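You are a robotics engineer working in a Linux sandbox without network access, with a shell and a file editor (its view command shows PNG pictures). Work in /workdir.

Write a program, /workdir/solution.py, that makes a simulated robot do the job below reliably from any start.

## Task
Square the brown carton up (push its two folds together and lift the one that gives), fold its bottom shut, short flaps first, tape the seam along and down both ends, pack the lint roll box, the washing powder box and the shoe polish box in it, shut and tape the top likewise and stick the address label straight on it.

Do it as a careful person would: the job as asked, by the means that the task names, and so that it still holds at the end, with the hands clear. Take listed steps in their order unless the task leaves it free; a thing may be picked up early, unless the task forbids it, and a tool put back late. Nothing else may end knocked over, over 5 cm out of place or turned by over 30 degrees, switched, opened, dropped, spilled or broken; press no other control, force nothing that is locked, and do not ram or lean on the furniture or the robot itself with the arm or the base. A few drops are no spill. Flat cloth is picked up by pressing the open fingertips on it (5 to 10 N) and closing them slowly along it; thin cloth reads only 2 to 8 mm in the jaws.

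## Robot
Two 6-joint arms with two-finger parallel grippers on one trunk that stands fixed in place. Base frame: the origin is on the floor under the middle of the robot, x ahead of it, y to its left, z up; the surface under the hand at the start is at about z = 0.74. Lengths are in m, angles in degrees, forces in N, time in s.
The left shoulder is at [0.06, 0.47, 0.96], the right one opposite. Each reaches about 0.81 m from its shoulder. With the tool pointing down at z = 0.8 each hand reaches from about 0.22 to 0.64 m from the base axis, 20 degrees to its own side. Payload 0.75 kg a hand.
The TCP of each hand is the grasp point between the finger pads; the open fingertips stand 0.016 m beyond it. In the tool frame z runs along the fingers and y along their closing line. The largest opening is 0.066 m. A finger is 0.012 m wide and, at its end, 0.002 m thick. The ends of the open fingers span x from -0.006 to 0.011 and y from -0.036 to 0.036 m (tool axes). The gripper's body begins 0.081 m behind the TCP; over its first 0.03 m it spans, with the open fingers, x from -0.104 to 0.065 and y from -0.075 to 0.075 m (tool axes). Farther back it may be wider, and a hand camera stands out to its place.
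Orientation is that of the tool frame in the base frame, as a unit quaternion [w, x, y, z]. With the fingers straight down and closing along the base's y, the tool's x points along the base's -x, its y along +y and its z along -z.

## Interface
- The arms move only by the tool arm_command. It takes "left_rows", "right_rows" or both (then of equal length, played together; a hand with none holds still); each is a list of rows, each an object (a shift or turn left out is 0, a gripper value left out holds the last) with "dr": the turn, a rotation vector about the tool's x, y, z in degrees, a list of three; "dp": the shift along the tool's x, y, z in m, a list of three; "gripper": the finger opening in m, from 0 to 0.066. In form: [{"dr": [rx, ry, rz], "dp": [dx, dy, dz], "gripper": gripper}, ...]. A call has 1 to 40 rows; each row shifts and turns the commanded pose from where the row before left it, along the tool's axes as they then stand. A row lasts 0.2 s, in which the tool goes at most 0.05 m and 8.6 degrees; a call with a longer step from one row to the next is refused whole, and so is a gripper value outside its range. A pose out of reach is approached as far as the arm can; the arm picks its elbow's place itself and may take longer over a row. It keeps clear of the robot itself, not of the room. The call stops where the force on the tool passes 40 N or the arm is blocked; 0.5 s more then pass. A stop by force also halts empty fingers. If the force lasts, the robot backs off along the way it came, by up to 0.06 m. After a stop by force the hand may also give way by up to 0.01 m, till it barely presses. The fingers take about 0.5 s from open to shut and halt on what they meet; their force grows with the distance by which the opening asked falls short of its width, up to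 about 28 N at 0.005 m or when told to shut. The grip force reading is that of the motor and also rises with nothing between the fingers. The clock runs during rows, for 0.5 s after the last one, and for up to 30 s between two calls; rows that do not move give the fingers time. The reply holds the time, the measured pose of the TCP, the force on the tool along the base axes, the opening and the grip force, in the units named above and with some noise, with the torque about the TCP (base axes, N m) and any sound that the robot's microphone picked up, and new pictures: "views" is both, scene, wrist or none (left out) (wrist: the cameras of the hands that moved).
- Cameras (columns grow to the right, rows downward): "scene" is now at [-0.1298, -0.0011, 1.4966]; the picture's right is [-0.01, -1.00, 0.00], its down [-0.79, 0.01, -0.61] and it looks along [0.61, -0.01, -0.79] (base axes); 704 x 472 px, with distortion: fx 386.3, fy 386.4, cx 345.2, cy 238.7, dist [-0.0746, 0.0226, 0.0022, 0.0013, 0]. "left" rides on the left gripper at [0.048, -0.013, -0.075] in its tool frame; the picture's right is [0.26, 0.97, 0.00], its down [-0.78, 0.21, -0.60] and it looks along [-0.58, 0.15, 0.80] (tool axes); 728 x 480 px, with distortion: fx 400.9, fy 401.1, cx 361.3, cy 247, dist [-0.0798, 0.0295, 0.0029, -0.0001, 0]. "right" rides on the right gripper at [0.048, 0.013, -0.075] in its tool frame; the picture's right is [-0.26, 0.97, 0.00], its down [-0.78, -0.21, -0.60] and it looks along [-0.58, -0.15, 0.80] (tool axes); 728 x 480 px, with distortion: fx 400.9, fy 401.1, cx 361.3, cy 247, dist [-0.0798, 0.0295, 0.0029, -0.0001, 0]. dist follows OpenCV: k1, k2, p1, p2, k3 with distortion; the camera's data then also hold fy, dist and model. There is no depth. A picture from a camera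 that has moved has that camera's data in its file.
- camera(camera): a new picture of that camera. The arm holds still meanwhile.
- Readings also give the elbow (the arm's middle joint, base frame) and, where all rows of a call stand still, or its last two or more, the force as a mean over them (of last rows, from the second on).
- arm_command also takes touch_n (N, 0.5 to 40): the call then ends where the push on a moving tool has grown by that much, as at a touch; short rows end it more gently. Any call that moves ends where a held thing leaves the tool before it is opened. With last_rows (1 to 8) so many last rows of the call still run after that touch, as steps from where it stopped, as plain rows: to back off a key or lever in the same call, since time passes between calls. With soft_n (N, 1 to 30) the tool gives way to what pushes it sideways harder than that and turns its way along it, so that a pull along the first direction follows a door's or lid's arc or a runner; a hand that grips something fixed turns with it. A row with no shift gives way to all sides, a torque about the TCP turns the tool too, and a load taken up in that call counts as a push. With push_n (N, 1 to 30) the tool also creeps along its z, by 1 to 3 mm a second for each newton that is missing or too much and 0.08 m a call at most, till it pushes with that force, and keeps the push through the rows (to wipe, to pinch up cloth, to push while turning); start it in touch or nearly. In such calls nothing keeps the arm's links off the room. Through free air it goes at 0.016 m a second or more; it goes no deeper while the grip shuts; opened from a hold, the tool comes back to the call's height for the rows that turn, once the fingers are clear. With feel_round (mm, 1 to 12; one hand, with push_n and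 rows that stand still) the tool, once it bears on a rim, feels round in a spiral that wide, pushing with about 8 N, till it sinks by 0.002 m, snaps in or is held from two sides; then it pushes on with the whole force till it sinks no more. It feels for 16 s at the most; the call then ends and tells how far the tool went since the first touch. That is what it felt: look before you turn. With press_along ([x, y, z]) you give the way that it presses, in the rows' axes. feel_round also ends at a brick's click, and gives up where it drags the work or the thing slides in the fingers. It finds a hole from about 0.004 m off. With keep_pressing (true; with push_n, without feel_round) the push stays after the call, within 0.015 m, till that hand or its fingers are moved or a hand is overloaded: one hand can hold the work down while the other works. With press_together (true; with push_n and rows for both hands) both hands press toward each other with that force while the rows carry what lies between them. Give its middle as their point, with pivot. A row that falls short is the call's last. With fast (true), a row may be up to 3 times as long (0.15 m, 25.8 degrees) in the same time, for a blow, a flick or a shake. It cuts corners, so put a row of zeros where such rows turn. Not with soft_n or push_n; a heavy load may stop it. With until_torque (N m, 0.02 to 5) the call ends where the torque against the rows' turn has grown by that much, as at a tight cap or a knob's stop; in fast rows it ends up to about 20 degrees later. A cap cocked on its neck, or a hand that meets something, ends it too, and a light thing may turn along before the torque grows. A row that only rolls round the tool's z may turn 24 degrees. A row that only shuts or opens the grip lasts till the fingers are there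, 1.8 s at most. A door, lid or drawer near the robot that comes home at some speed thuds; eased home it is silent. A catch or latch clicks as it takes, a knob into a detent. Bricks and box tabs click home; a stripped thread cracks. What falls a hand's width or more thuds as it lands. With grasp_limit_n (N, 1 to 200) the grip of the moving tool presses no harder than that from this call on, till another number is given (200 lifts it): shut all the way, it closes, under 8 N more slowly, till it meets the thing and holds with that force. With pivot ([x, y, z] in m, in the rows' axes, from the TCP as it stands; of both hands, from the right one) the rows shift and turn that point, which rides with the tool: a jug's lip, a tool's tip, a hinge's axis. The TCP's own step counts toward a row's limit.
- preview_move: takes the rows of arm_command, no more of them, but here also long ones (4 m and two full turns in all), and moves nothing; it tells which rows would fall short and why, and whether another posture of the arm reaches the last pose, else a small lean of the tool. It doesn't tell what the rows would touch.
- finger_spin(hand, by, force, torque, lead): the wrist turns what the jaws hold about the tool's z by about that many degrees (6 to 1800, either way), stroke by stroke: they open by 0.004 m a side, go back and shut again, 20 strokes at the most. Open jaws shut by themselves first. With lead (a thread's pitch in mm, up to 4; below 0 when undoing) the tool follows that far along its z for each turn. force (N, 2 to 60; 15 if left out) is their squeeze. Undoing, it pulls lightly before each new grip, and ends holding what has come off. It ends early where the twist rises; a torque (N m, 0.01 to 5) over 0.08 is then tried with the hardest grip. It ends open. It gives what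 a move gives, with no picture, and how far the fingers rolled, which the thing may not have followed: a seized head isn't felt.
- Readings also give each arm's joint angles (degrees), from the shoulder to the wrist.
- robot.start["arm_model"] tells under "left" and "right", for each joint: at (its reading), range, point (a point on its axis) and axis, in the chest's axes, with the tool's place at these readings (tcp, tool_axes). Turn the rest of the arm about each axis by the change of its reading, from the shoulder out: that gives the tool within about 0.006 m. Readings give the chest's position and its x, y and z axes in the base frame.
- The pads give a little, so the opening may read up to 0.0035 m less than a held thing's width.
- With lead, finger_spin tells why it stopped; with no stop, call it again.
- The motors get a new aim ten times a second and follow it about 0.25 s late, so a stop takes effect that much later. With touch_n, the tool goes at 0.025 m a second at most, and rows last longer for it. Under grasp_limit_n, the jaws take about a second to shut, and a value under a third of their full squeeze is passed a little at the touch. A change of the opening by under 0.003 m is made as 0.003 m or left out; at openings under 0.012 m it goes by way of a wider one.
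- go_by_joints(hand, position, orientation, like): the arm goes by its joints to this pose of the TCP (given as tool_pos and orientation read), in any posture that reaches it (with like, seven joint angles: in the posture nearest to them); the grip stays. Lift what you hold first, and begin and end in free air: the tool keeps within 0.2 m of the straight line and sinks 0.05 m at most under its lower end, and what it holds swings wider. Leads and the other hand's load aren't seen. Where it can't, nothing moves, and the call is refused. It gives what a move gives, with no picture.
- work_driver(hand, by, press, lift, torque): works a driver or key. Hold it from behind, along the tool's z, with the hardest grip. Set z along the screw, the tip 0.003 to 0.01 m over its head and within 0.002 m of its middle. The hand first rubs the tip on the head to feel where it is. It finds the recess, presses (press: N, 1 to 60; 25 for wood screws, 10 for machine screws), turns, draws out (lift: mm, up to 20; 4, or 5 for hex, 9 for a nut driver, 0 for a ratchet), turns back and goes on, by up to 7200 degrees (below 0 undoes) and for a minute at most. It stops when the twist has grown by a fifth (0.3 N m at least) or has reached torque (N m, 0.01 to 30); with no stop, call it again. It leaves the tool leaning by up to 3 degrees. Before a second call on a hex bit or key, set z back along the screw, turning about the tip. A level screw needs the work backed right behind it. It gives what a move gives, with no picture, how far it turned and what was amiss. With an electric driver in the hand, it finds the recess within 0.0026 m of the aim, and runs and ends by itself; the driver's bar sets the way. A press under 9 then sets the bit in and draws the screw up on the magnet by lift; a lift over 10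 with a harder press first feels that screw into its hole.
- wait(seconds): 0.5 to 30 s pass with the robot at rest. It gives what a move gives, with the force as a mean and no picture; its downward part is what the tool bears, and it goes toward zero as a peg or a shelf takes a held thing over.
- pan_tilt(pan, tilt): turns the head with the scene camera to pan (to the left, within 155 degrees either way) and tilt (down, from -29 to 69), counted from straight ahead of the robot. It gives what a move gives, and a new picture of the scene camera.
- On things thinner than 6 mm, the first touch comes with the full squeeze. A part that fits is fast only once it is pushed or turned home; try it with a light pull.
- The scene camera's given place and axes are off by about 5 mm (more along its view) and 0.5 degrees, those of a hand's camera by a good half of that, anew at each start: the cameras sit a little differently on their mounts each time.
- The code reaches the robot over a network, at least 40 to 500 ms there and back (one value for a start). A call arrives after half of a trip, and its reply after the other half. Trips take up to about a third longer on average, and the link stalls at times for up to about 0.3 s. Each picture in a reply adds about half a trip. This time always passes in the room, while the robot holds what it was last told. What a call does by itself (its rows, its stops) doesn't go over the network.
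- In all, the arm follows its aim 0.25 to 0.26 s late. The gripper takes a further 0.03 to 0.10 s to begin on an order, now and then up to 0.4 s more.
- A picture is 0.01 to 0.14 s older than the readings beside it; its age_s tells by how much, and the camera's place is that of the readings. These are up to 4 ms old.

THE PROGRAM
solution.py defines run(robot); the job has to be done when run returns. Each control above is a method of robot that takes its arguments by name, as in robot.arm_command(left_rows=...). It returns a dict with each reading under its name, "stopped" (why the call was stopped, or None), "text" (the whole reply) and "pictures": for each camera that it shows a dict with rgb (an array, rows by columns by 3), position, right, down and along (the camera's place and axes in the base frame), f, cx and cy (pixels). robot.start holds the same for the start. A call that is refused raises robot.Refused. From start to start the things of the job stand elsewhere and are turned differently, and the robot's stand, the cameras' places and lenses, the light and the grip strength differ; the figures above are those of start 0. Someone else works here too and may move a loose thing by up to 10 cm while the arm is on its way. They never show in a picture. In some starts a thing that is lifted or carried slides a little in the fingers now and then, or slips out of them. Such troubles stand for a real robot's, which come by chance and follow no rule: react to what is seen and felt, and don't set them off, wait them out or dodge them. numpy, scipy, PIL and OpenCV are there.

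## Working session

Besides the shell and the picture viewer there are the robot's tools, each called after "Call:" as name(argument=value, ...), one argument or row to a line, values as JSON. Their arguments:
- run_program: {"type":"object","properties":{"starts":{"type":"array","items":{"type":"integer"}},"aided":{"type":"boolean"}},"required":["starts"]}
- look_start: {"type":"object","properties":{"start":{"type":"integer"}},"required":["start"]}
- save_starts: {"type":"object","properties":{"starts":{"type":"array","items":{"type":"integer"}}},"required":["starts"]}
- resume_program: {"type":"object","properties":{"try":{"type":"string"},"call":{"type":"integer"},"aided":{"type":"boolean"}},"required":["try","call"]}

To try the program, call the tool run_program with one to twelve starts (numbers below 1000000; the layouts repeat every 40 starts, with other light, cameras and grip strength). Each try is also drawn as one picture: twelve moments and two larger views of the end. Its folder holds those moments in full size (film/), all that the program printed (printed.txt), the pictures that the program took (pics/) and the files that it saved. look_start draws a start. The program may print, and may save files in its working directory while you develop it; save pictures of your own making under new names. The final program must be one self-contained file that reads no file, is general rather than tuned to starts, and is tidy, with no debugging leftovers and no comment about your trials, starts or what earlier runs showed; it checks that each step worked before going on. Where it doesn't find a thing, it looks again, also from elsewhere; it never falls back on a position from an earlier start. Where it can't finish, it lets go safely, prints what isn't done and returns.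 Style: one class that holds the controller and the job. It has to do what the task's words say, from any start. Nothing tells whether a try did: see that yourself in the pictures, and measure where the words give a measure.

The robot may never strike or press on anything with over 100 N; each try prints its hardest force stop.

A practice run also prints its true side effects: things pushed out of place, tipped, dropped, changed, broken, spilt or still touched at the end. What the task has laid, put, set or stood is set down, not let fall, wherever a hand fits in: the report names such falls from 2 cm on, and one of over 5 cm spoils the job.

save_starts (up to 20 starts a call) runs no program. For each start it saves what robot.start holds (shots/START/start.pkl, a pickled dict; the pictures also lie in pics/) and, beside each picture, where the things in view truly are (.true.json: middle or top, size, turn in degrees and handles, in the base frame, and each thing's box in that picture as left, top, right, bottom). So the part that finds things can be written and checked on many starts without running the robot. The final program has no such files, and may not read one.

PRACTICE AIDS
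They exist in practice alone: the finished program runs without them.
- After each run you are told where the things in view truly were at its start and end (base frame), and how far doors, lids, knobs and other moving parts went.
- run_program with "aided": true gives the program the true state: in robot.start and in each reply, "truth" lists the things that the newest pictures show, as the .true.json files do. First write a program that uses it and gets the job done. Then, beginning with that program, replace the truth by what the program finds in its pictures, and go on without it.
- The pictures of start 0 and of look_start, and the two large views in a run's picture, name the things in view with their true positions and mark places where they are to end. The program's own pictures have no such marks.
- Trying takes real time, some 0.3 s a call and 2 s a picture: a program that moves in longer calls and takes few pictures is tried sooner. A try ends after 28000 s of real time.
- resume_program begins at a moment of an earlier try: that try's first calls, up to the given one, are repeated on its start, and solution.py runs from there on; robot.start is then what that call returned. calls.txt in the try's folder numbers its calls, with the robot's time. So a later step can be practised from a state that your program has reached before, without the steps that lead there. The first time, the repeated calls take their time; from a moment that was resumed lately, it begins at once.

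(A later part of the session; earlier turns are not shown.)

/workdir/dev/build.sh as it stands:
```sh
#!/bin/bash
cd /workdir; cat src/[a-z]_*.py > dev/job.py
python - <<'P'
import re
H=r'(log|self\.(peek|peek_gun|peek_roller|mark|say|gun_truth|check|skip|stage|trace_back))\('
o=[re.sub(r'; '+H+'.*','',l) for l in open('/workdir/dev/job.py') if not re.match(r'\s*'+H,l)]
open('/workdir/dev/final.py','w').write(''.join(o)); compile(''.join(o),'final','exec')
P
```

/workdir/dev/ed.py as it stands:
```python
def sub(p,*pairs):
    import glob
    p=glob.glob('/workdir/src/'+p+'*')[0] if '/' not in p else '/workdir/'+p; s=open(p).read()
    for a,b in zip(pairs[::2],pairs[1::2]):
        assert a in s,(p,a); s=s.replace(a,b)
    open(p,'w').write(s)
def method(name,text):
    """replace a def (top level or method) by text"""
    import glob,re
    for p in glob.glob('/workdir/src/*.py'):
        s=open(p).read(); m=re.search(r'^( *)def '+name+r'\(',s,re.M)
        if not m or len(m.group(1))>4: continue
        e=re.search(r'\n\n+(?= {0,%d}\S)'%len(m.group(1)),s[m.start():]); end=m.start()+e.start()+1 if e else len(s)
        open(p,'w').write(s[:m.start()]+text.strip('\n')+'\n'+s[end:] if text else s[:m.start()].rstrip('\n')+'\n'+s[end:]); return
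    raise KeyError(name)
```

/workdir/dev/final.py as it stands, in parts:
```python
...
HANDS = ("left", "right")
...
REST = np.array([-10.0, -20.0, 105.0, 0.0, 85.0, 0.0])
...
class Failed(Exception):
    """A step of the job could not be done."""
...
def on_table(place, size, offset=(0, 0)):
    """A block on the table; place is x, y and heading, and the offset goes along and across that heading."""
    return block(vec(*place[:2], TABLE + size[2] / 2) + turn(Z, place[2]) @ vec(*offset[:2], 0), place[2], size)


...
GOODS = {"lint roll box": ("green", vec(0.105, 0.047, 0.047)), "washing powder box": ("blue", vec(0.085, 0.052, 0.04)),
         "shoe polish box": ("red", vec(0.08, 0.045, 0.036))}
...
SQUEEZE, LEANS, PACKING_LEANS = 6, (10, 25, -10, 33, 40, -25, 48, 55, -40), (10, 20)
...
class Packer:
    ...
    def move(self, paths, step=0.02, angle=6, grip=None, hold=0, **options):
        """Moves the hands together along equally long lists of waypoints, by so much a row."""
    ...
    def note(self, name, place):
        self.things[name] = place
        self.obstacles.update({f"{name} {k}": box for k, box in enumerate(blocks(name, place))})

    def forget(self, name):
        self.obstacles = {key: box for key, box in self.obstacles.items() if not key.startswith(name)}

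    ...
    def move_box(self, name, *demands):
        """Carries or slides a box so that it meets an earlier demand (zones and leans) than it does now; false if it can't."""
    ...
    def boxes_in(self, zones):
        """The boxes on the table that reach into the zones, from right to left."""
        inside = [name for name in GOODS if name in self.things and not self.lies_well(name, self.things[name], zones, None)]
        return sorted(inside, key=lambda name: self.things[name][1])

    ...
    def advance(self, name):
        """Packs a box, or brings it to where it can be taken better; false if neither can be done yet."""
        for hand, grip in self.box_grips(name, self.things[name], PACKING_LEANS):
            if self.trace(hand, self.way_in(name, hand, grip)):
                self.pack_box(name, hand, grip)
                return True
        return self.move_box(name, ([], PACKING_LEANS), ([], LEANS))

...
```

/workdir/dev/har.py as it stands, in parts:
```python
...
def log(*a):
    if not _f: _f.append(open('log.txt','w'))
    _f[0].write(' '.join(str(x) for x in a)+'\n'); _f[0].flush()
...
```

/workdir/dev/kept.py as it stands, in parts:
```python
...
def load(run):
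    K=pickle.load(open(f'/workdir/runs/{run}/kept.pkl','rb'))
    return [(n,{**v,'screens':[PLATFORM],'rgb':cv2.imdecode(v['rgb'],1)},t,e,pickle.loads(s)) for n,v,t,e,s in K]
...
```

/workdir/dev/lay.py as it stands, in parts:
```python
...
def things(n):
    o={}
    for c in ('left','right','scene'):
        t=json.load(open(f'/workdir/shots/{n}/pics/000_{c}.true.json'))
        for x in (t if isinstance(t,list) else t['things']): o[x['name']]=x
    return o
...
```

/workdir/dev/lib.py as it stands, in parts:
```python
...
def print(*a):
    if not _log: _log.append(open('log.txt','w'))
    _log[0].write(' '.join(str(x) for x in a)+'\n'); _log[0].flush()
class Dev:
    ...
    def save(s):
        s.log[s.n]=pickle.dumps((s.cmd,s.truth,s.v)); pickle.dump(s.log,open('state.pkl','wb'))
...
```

View /workdir/tmp/m.png

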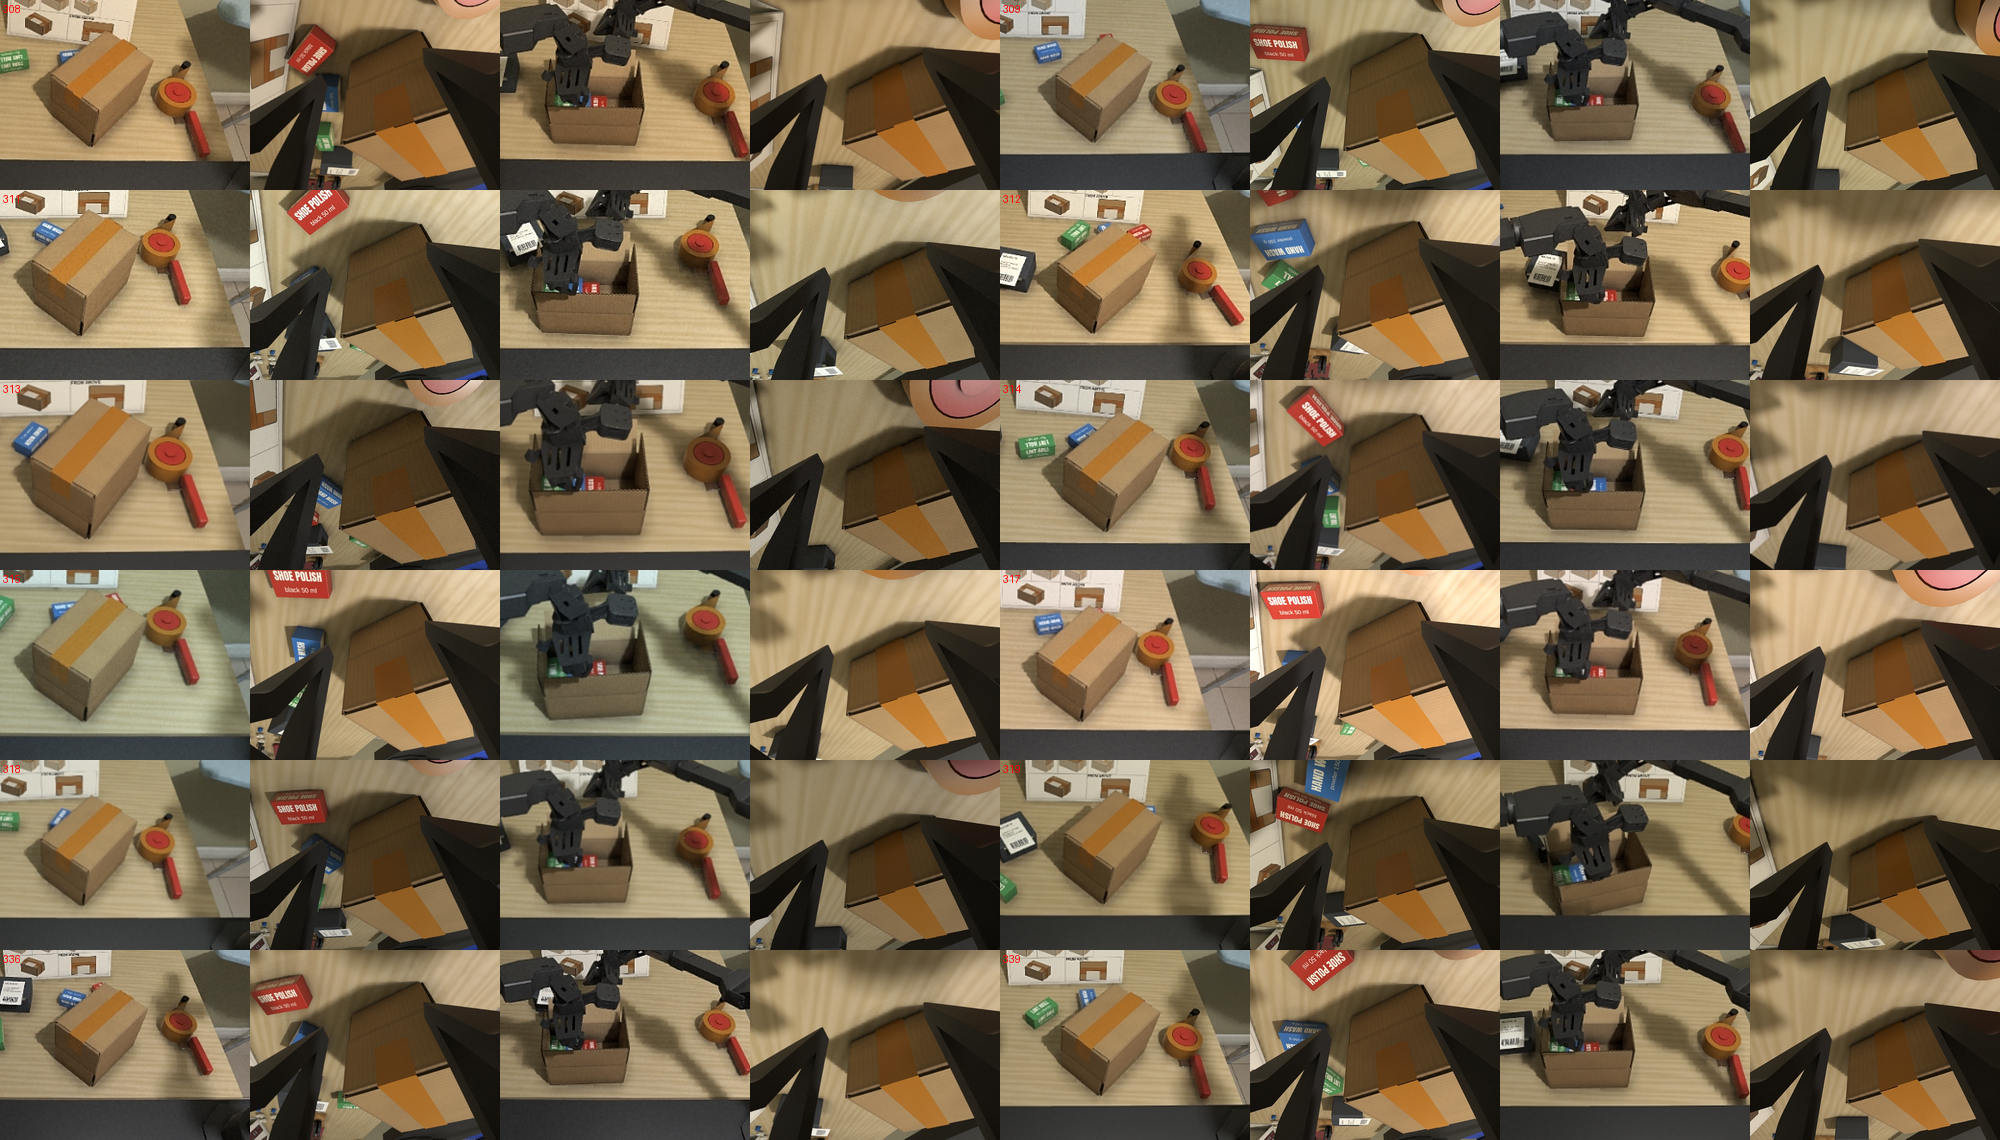

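```bash
cd /workdir && python - <<'E'
import glob,re
from PIL import Image,ImageDraw
R=sorted(glob.glob('/workdir/runs/205_*')); W,H=260,220
m=Image.new('RGB',(6*W,4*H))
for k,r in enumerate(R):
    P=sorted(glob.glob(r+'/pics/*.png'),key=lambda p:int(p.split('/')[-1].split('_')[0])); s=''.join(p.split('_')[-1][0] for p in P)
    t=list(re.finditer('rssslsssssssssssr',s))[1].start()
    for j,i in enumerate((t-12,t-14)):
        im=Image.open(P[i]).convert('RGB').crop((260,150,450,310)).resize((W,H),Image.LANCZOS); ImageDraw.Draw(im).text((3,3),r[-3:],fill='red'); m.paste(im,((k%3*2+j)*W,k//3*H))
m.save('/workdir/tmp/m.png')
E
grep -nE "#" solution.py | cut -c1-140 | head -40; grep -nE "open\(|pickle|truth|import " solution.py; python - <<'E'
import re
s=open('/workdir/solution.py').read()
print('unused:',[n for n in re.findall(r'def (\w+)',s) if len(re.findall(r'\b'+n+r'\b',s))<2],[n for n in set(re.findall(r'\b[A-Z_]{3,}\b',s)) if len(re.findall(r'\b'+n+r'\b',s))<2 and 'cv2.'+n not in s], re.findall(r'^class .*',s,re.M))
E
```

```text
19:# The joints: range, stiffness (N m a degree), lag by friction (degrees) and sag under the arm's weight (degrees a N m).
585:# The things: sizes in m. The gun's axes are x toward its nose, y to the side that trails, z toward its hub.
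591:# A fingertip holds on card only end on, or else slanting across its closing line: the tool's pitch and spin for that.
593:# Close to the shoulder, an upright finger digs in as it drags; one that points back doesn't.
595:# Places along the open carton, and the tilts with which a hand gets there past the short flaps.
612:# Where both arms reach the carton best: x, y and the heading of its seam, for standing it up, shutting and packing it.
742:    # Readings
796:    # Room for the arms
872:    # Motion
1019:    # Looking
1139:    # Sliding and carrying things
1320:    # Squaring the carton up
1539:    # The standing carton. Its sides are the near and far end and the right and left long side.
1742:    # Taping
2052:    # Turning the carton over
2181:    # Packing. The boxes go in crosswise, side by side from the near end on, which leaves the far flap room to swing.
2293:    # The label
2402:    # The job
2:import contextlib
3:import itertools
5:import cv2
6:import numpy as np
7:from scipy import optimize, sparse
8:import scipy.sparse.linalg
9:from scipy.spatial.transform import Rotation
unused: ['__init__'] [] ['class Failed(Exception):', 'class GunDropped(Failed):', 'class Packer:']
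```

View /workdir/tmp/m.png

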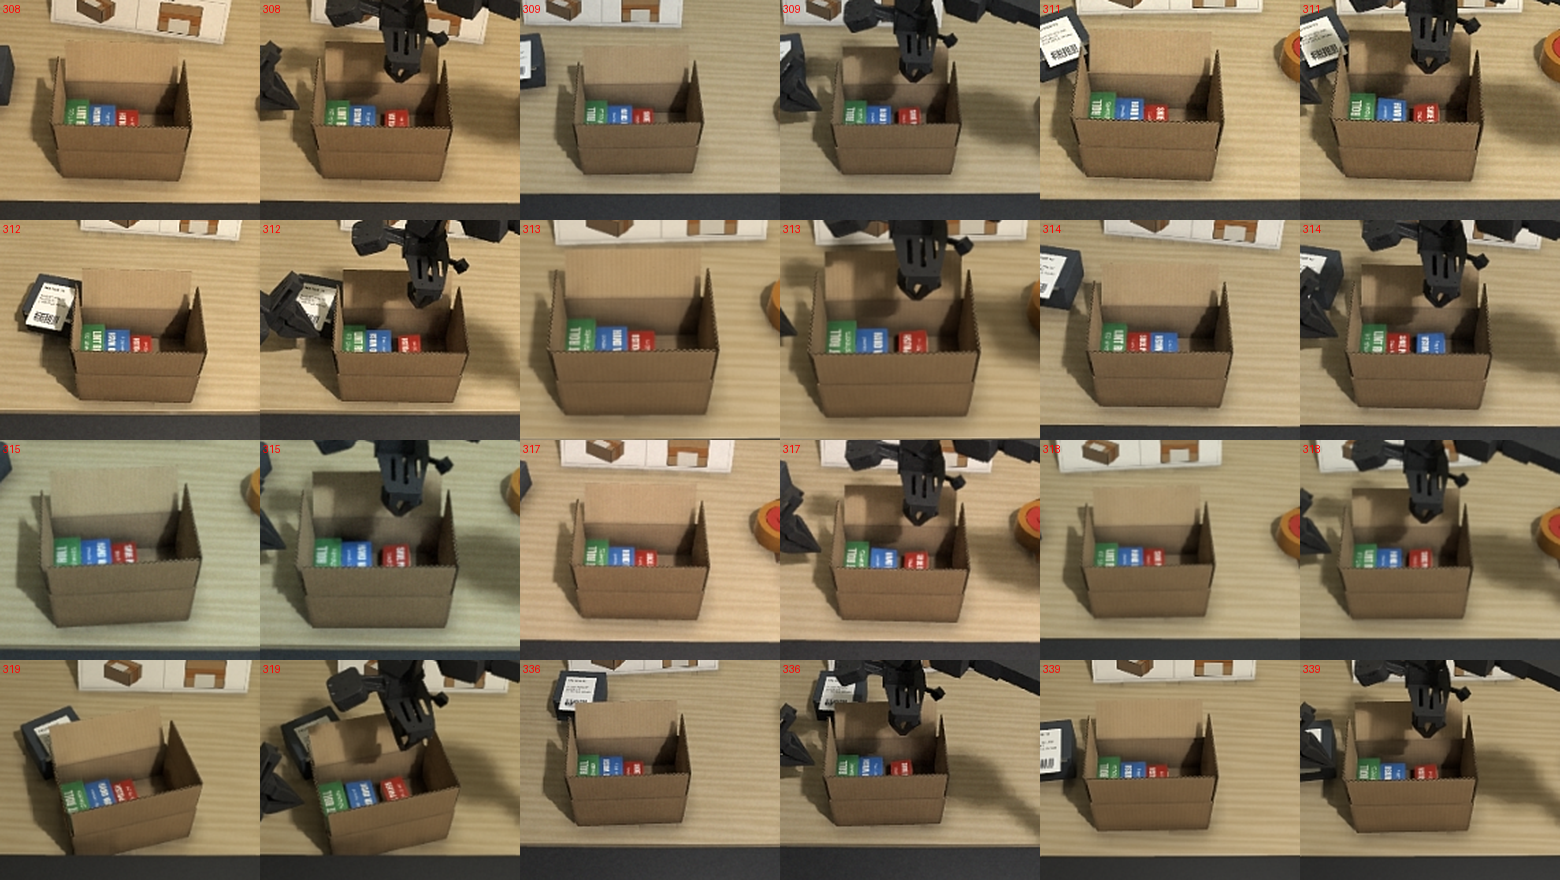

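View /workdir/runs/205_start319/film.png

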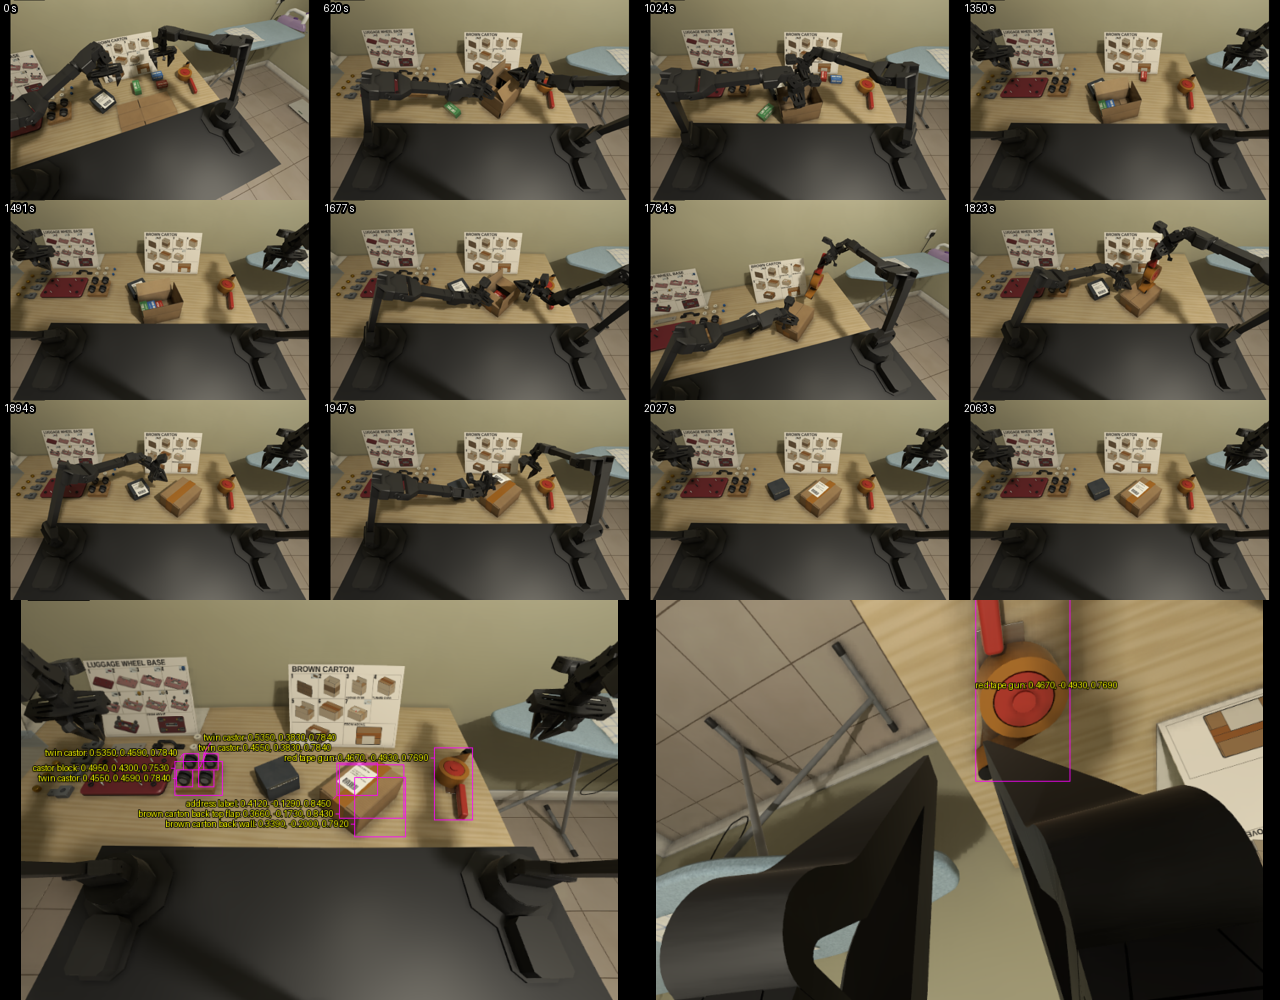

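```bash
cd /workdir && sed -n '/# Packing\./,$p' src/j_pack.py; sed -n '/def packing_place/,/^$/p' src/j_pack.py; grep -n "^PACKING\|^LEANS\|PACKING_LEANS =" src/c_things.py; sed -n 612,616p solution.py
```

```text
    # Packing. The boxes go in crosswise, side by side from the near end on, which leaves the far flap room to swing.

    def stowing(self, name, grip, stages):
        """Waypoints that hold a box at places along the carton, lifted over its floor and tilted toward its near end."""
        middle, along, right = self.rim()
        yaw, path = self.carton[2] + 90 * np.sign(grip[1][0, 0]), []
        for slot, lift, tilt in stages:
            centre = vec(*(middle + along * slot - right * min(0.017, 0.066 - GOODS[name][1][0] / 2))[:2], TABLE + FLOOR + lift)
            place, axes, _ = self.holding((*centre[:2], yaw), grip, FLOOR + lift)
            edge, swing = centre - np.sign(tilt) * along * GOODS[name][1][1] / 2, turn(-right, tilt)
            path.append(at(edge + swing @ (place - edge), swing @ axes, NONE))
        return path

    def way_in(self, name, hand, grip):
        """The waypoints from over the carton to the first free slot (five of them) and out again."""
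        slot = min(0.045, self.filled - 0.012 - GOODS[name][1][1] / 2)
        entry = min(slot - 0.018, 0.02)
        first, last = np.interp((entry, slot), *TILTS)
        return self.stowing(name, grip, [
            (0, 0.19, 16 * SIDE[hand]), (entry, 0.08, first), (entry, 0.02, first), (slot, 0.005, last), (slot, -0.003, last),
            (slot - 0.04 * sin(last), 0.04, last), (0, 0.08, 0), (0, 0.18, 16 * SIDE[hand])])

    def packed_at(self, name):
        """Where along the carton a box lies in it, if it does."""
        colour, size = GOODS[name]
        self.find_carton()
        grid, like = from_above(self.look(), colour, TABLE + FLOOR + size[2])
        s, t, _ = ((grid[like > 0] - self.carton[:3]) @ turn(Z, self.carton[2])).T
        s = s[(np.abs(s) < LONG) & (np.abs(t) < SHORT)]; log("packed", name, len(s), len(s) and np.percentile(s, (8, 92))); self.say(name)
        return np.percentile(s, (8, 92)).mean() if len(s) > 25 else None

    def lower_in(self, name, hand, grip):
        """Sets the held box down in the first free slot, farther back if it comes to rest on its neighbour."""
        for _ in range(3):
            path = self.way_in(name, hand, grip)
            if not self.go(hand, path[1], step=0.012):
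                break
            self.settle(hand)
            self.go(hand, *path[2:4], step=0.008, angle=3)
            self.go(hand, loaded(path[4], -3.5 * Z), step=0.003, hold=1); self.peek(name); log("above", self.pose(hand)[0] - path[4][0])
            if self.pose(hand)[0][2] < path[4][0][2] + 0.012:
                break
            self.filled -= 0.012
        self.let_go(hand, GOODS[name][1][1] + 0.01, NONE)
        self.go(hand, *path[5:-1], step=0.008, angle=4)
        self.go(hand, path[-1])

    def pack_box(self, name, hand, grip):
        """Takes a box into the carton and pushes it up to the others; looks for it again if it doesn't arrive."""
        if self.take_box(name, hand, grip, [self.holding(self.things[name], grip, lift) for lift in (0.06, 0)]):
            self.shift(hand, 0.06 * Z); self.mark("held")
            path = self.get_ready(lambda: {hand: self.way_in(name, hand, grip)}, None)[hand]
            if self.width(hand) > 0.03:
                self.go(hand, path[0], step=0.012)
                self.lower_in(name, hand, grip)
                slot = self.packed_at(name)
                if slot is not None:
                    del self.things[name]
                    return self.close_ranks(name, slot)
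            self.let_go(hand, away=NONE)
        self.look_again(name, hand)

    def advance(self, name):
        """Packs a box, or brings it to where it can be taken better; false if neither can be done yet."""
        for hand, grip in self.box_grips(name, self.things[name], PACKING_LEANS):
            if self.trace(hand, self.way_in(name, hand, grip)):
                self.pack_box(name, hand, grip)
                return True
        return self.move_box(name, ([], PACKING_LEANS), ([], LEANS))

    def pack(self):
        for _ in range(18):
            waiting = [name for name in GOODS if name in self.things]
            if not waiting:
                return
            if not any(map(self.advance, waiting)):
                self.rest(*HANDS)
                self.locate(*waiting)
                if not any(map(self.advance, waiting)):
                    break
            self.mark("pack")
        raise Failed("the boxes can't be packed")

    def close_ranks(self, name, slot):
        """Pushes a box toward the near end, with two fingertips so that it stays square, while the left hand backs the carton."""
        def plan():
            middle, along, right = self.rim()
            point, stages = vec(*(middle - right * 0.015)[:2], TABLE + 0.026), []
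            first, last = max(slot - width / 2 - 0.026, -0.085), self.filled - width - 0.009
            for s, z, force in ((-0.02, 0.18, 0), (first, 0.07, 0), (first, 0, 0), (last, 0, 3), (last - 0.02, 0.01, 0),
                                (-0.03, 0.08, 0), (-0.02, 0.18, 0)):
                tilt = np.interp(s, (-0.085, -0.03, 0, 0.06), (-22, 0, 12, 27))
                axes = turn(-right, tilt) @ frame(-Z - 0.05 * right, x=-along)
                stages.append({"right": at(point + along * (s - z * sin(tilt)) + z * Z, axes, force=force * along),
                               "left": self.at_ends(self.carton, 0.072 + z / 4, force, z / 6, 180)["left"]})
            return dict(reversed(each_hand(stages).items()))

        width = GOODS[name][1][1]
        for _ in range(3):
            self.centre_carton()
            paths = self.get_ready(plan, 0.045, 0)
            self.move({hand: path[:2] for hand, path in paths.items()})
            self.settle(*HANDS)
            self.move({hand: path[2:4] for hand, path in paths.items()}, step=0.008, angle=3, hold=1); self.peek(*GOODS)
            self.move({hand: path[4:-1] for hand, path in paths.items()}, step=0.008, angle=4)
            self.move({hand: path[-1:] for hand, path in paths.items()})
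            slot = self.packed_at(name)
            if slot is None:
                raise Failed(f"the {name} doesn't lie flat in the carton")
            if slot + width / 2 > self.filled - 0.007:
                break
        self.filled = min(self.filled - width, slot - width / 2 + 0.002); log("filled", self.filled, slot)
    def packing_place(self):
        def merit(place):
            room = clearance(self.blocks_of("gun", "label"), [on_table(place, (2 * LONG, 2 * SHORT, 0.1))])
            return min(room, 0.015) - np.linalg.norm((place - PACKING) * (0.1, 0.25, 0.0003))

8:SQUEEZE, LEANS, PACKING_LEANS = 6, (10, 25, -10, 33, 40, -25, 48, 55, -40), (10, 20)
# Where both arms reach the carton best: x, y and the heading of its seam, for standing it up, shutting and packing it.
STANDING, PACKING = vec(0.34, -0.08, 95), vec(0.335, 0.0, 90)
SHUTTING = np.linspace((0.39, -0.14, 136), (0.385, -0.08, 141.5), 7)
```

```bash
cd /workdir && python - <<'E'
import sys; sys.path.insert(0,'/workdir/dev')
from ed import *
method('pack','''
    def make_way(self, name):
        """Moves off a box that lies close beside this one; false if there is none to move."""
        zones = [on_table(self.things[name], (*GOODS[name][1][:2] + 0.1, 0.01))]
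        return any(self.move_box(other, (zones, PACKING_LEANS), (zones, LEANS))
                   for other in self.boxes_in(zones) if other != name)

    def pack(self):
        """Packs the boxes in their order; one goes ahead only where nothing else frees the next."""
        for _ in range(22):
            waiting = [name for name in GOODS if name in self.things]
            if not waiting:
                return
            if not self.advance(waiting[0]):
                self.rest(*HANDS)
                self.locate(*waiting)
                if not (self.advance(waiting[0]) or self.make_way(waiting[0]) or any(map(self.advance, waiting[1:]))):
                    break
            self.mark("pack")
        raise Failed("the boxes can't be packed")
''')
E
dev/build.sh; cat > dev/order.py <<'E'
import sys; sys.path.insert(0,'/workdir/dev')
from har import *
import builtins
job.log=lambda *a:None
class Dry(Packer):
    def __init__(s,st): s.__dict__.update(st); s.o=[]
    def rest(s,*h):
        for x in h: s.aim_joints[x]=REST.copy()
    def locate(s,*n): pass
    def mark(s,*n): pass
    def pack_box(s,n,h,g): s.o.append('PACK '+n[:4]); s.forget(n); del s.things[n]; s.filled-=GOODS[n][1][1]; s.rest(*HANDS)
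    def carry_box(s,n,h,g,goal,p): s.o.append(f'carry {n[:4]} {goal}'); s.note(n,goal)
    def slide(s,n,goal): s.o.append(f'slide {n[:4]} {goal}'); s.note(n,goal)
tot=0
for lg in sorted(glob.glob('/workdir/runs/1[6-9]*/log.txt')):
    t=open(lg).read(); o=list(dict.fromkeys(re.findall(r'^packed (\w)',t,re.M))); m=re.search(r'== mark (\d+) splayed',t)
    if len(o)==3: tot+=1
    if len(o)==3 and o!=list('lws') and m:
        d=Dry(pickle.loads(pickle.load(open(lg[:-7]+'marks.pkl','rb'))[int(m.group(1))])); t0=time.time(); P={n[:4]:d.things[n] for n in GOODS}
        try: d.pack()
        except Failed as e: d.o.append(str(e))
        builtins.print(lg.split('/')[3],o,P,'\n   ',d.o,round(time.time()-t0),flush=True)
builtins.print(tot)
E
cd tmp && timeout 550 python ../dev/order.py
```

```text
182_start74 ['l', 's', 'w'] {'lint': array([  0.362,   0.202, 151.339]), 'wash': array([  0.574,  -0.088, 131.141]), 'shoe': array([  0.593,  -0.232, 140.918])} 
    ['PACK lint', 'carry shoe [  0.605  -0.24  196.016]', 'slide wash [  0.524  -0.175 131.141]', 'PACK wash', 'PACK shoe'] 2
34
```

```bash
cd /workdir && dev/build.sh && cp dev/final.py solution.py && cp dev/final.py tmp/final_206.py && awk 'length>130' solution.py; diff tmp/final_205.py solution.py
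```

```text
2250a2251,2256
>     def make_way(self, name):
>         """Moves off a box that lies close beside this one; false if there is none to move."""
>         zones = [on_table(self.things[name], (*GOODS[name][1][:2] + 0.1, 0.01))]
>         return any(self.move_box(other, (zones, PACKING_LEANS), (zones, LEANS))
>                    for other in self.boxes_in(zones) if other != name)
> 
2252c2258,2259
<         for _ in range(18):
---
>         """Packs the boxes in their order; one goes ahead only where nothing else frees the next."""
>         for _ in range(22):
2256c2263
<             if not any(map(self.advance, waiting)):
---
>             if not self.advance(waiting[0]):
2259c2266
<                 if not any(map(self.advance, waiting)):
---
>                 if not (self.advance(waiting[0]) or self.make_way(waiting[0]) or any(map(self.advance, waiting[1:]))):
```

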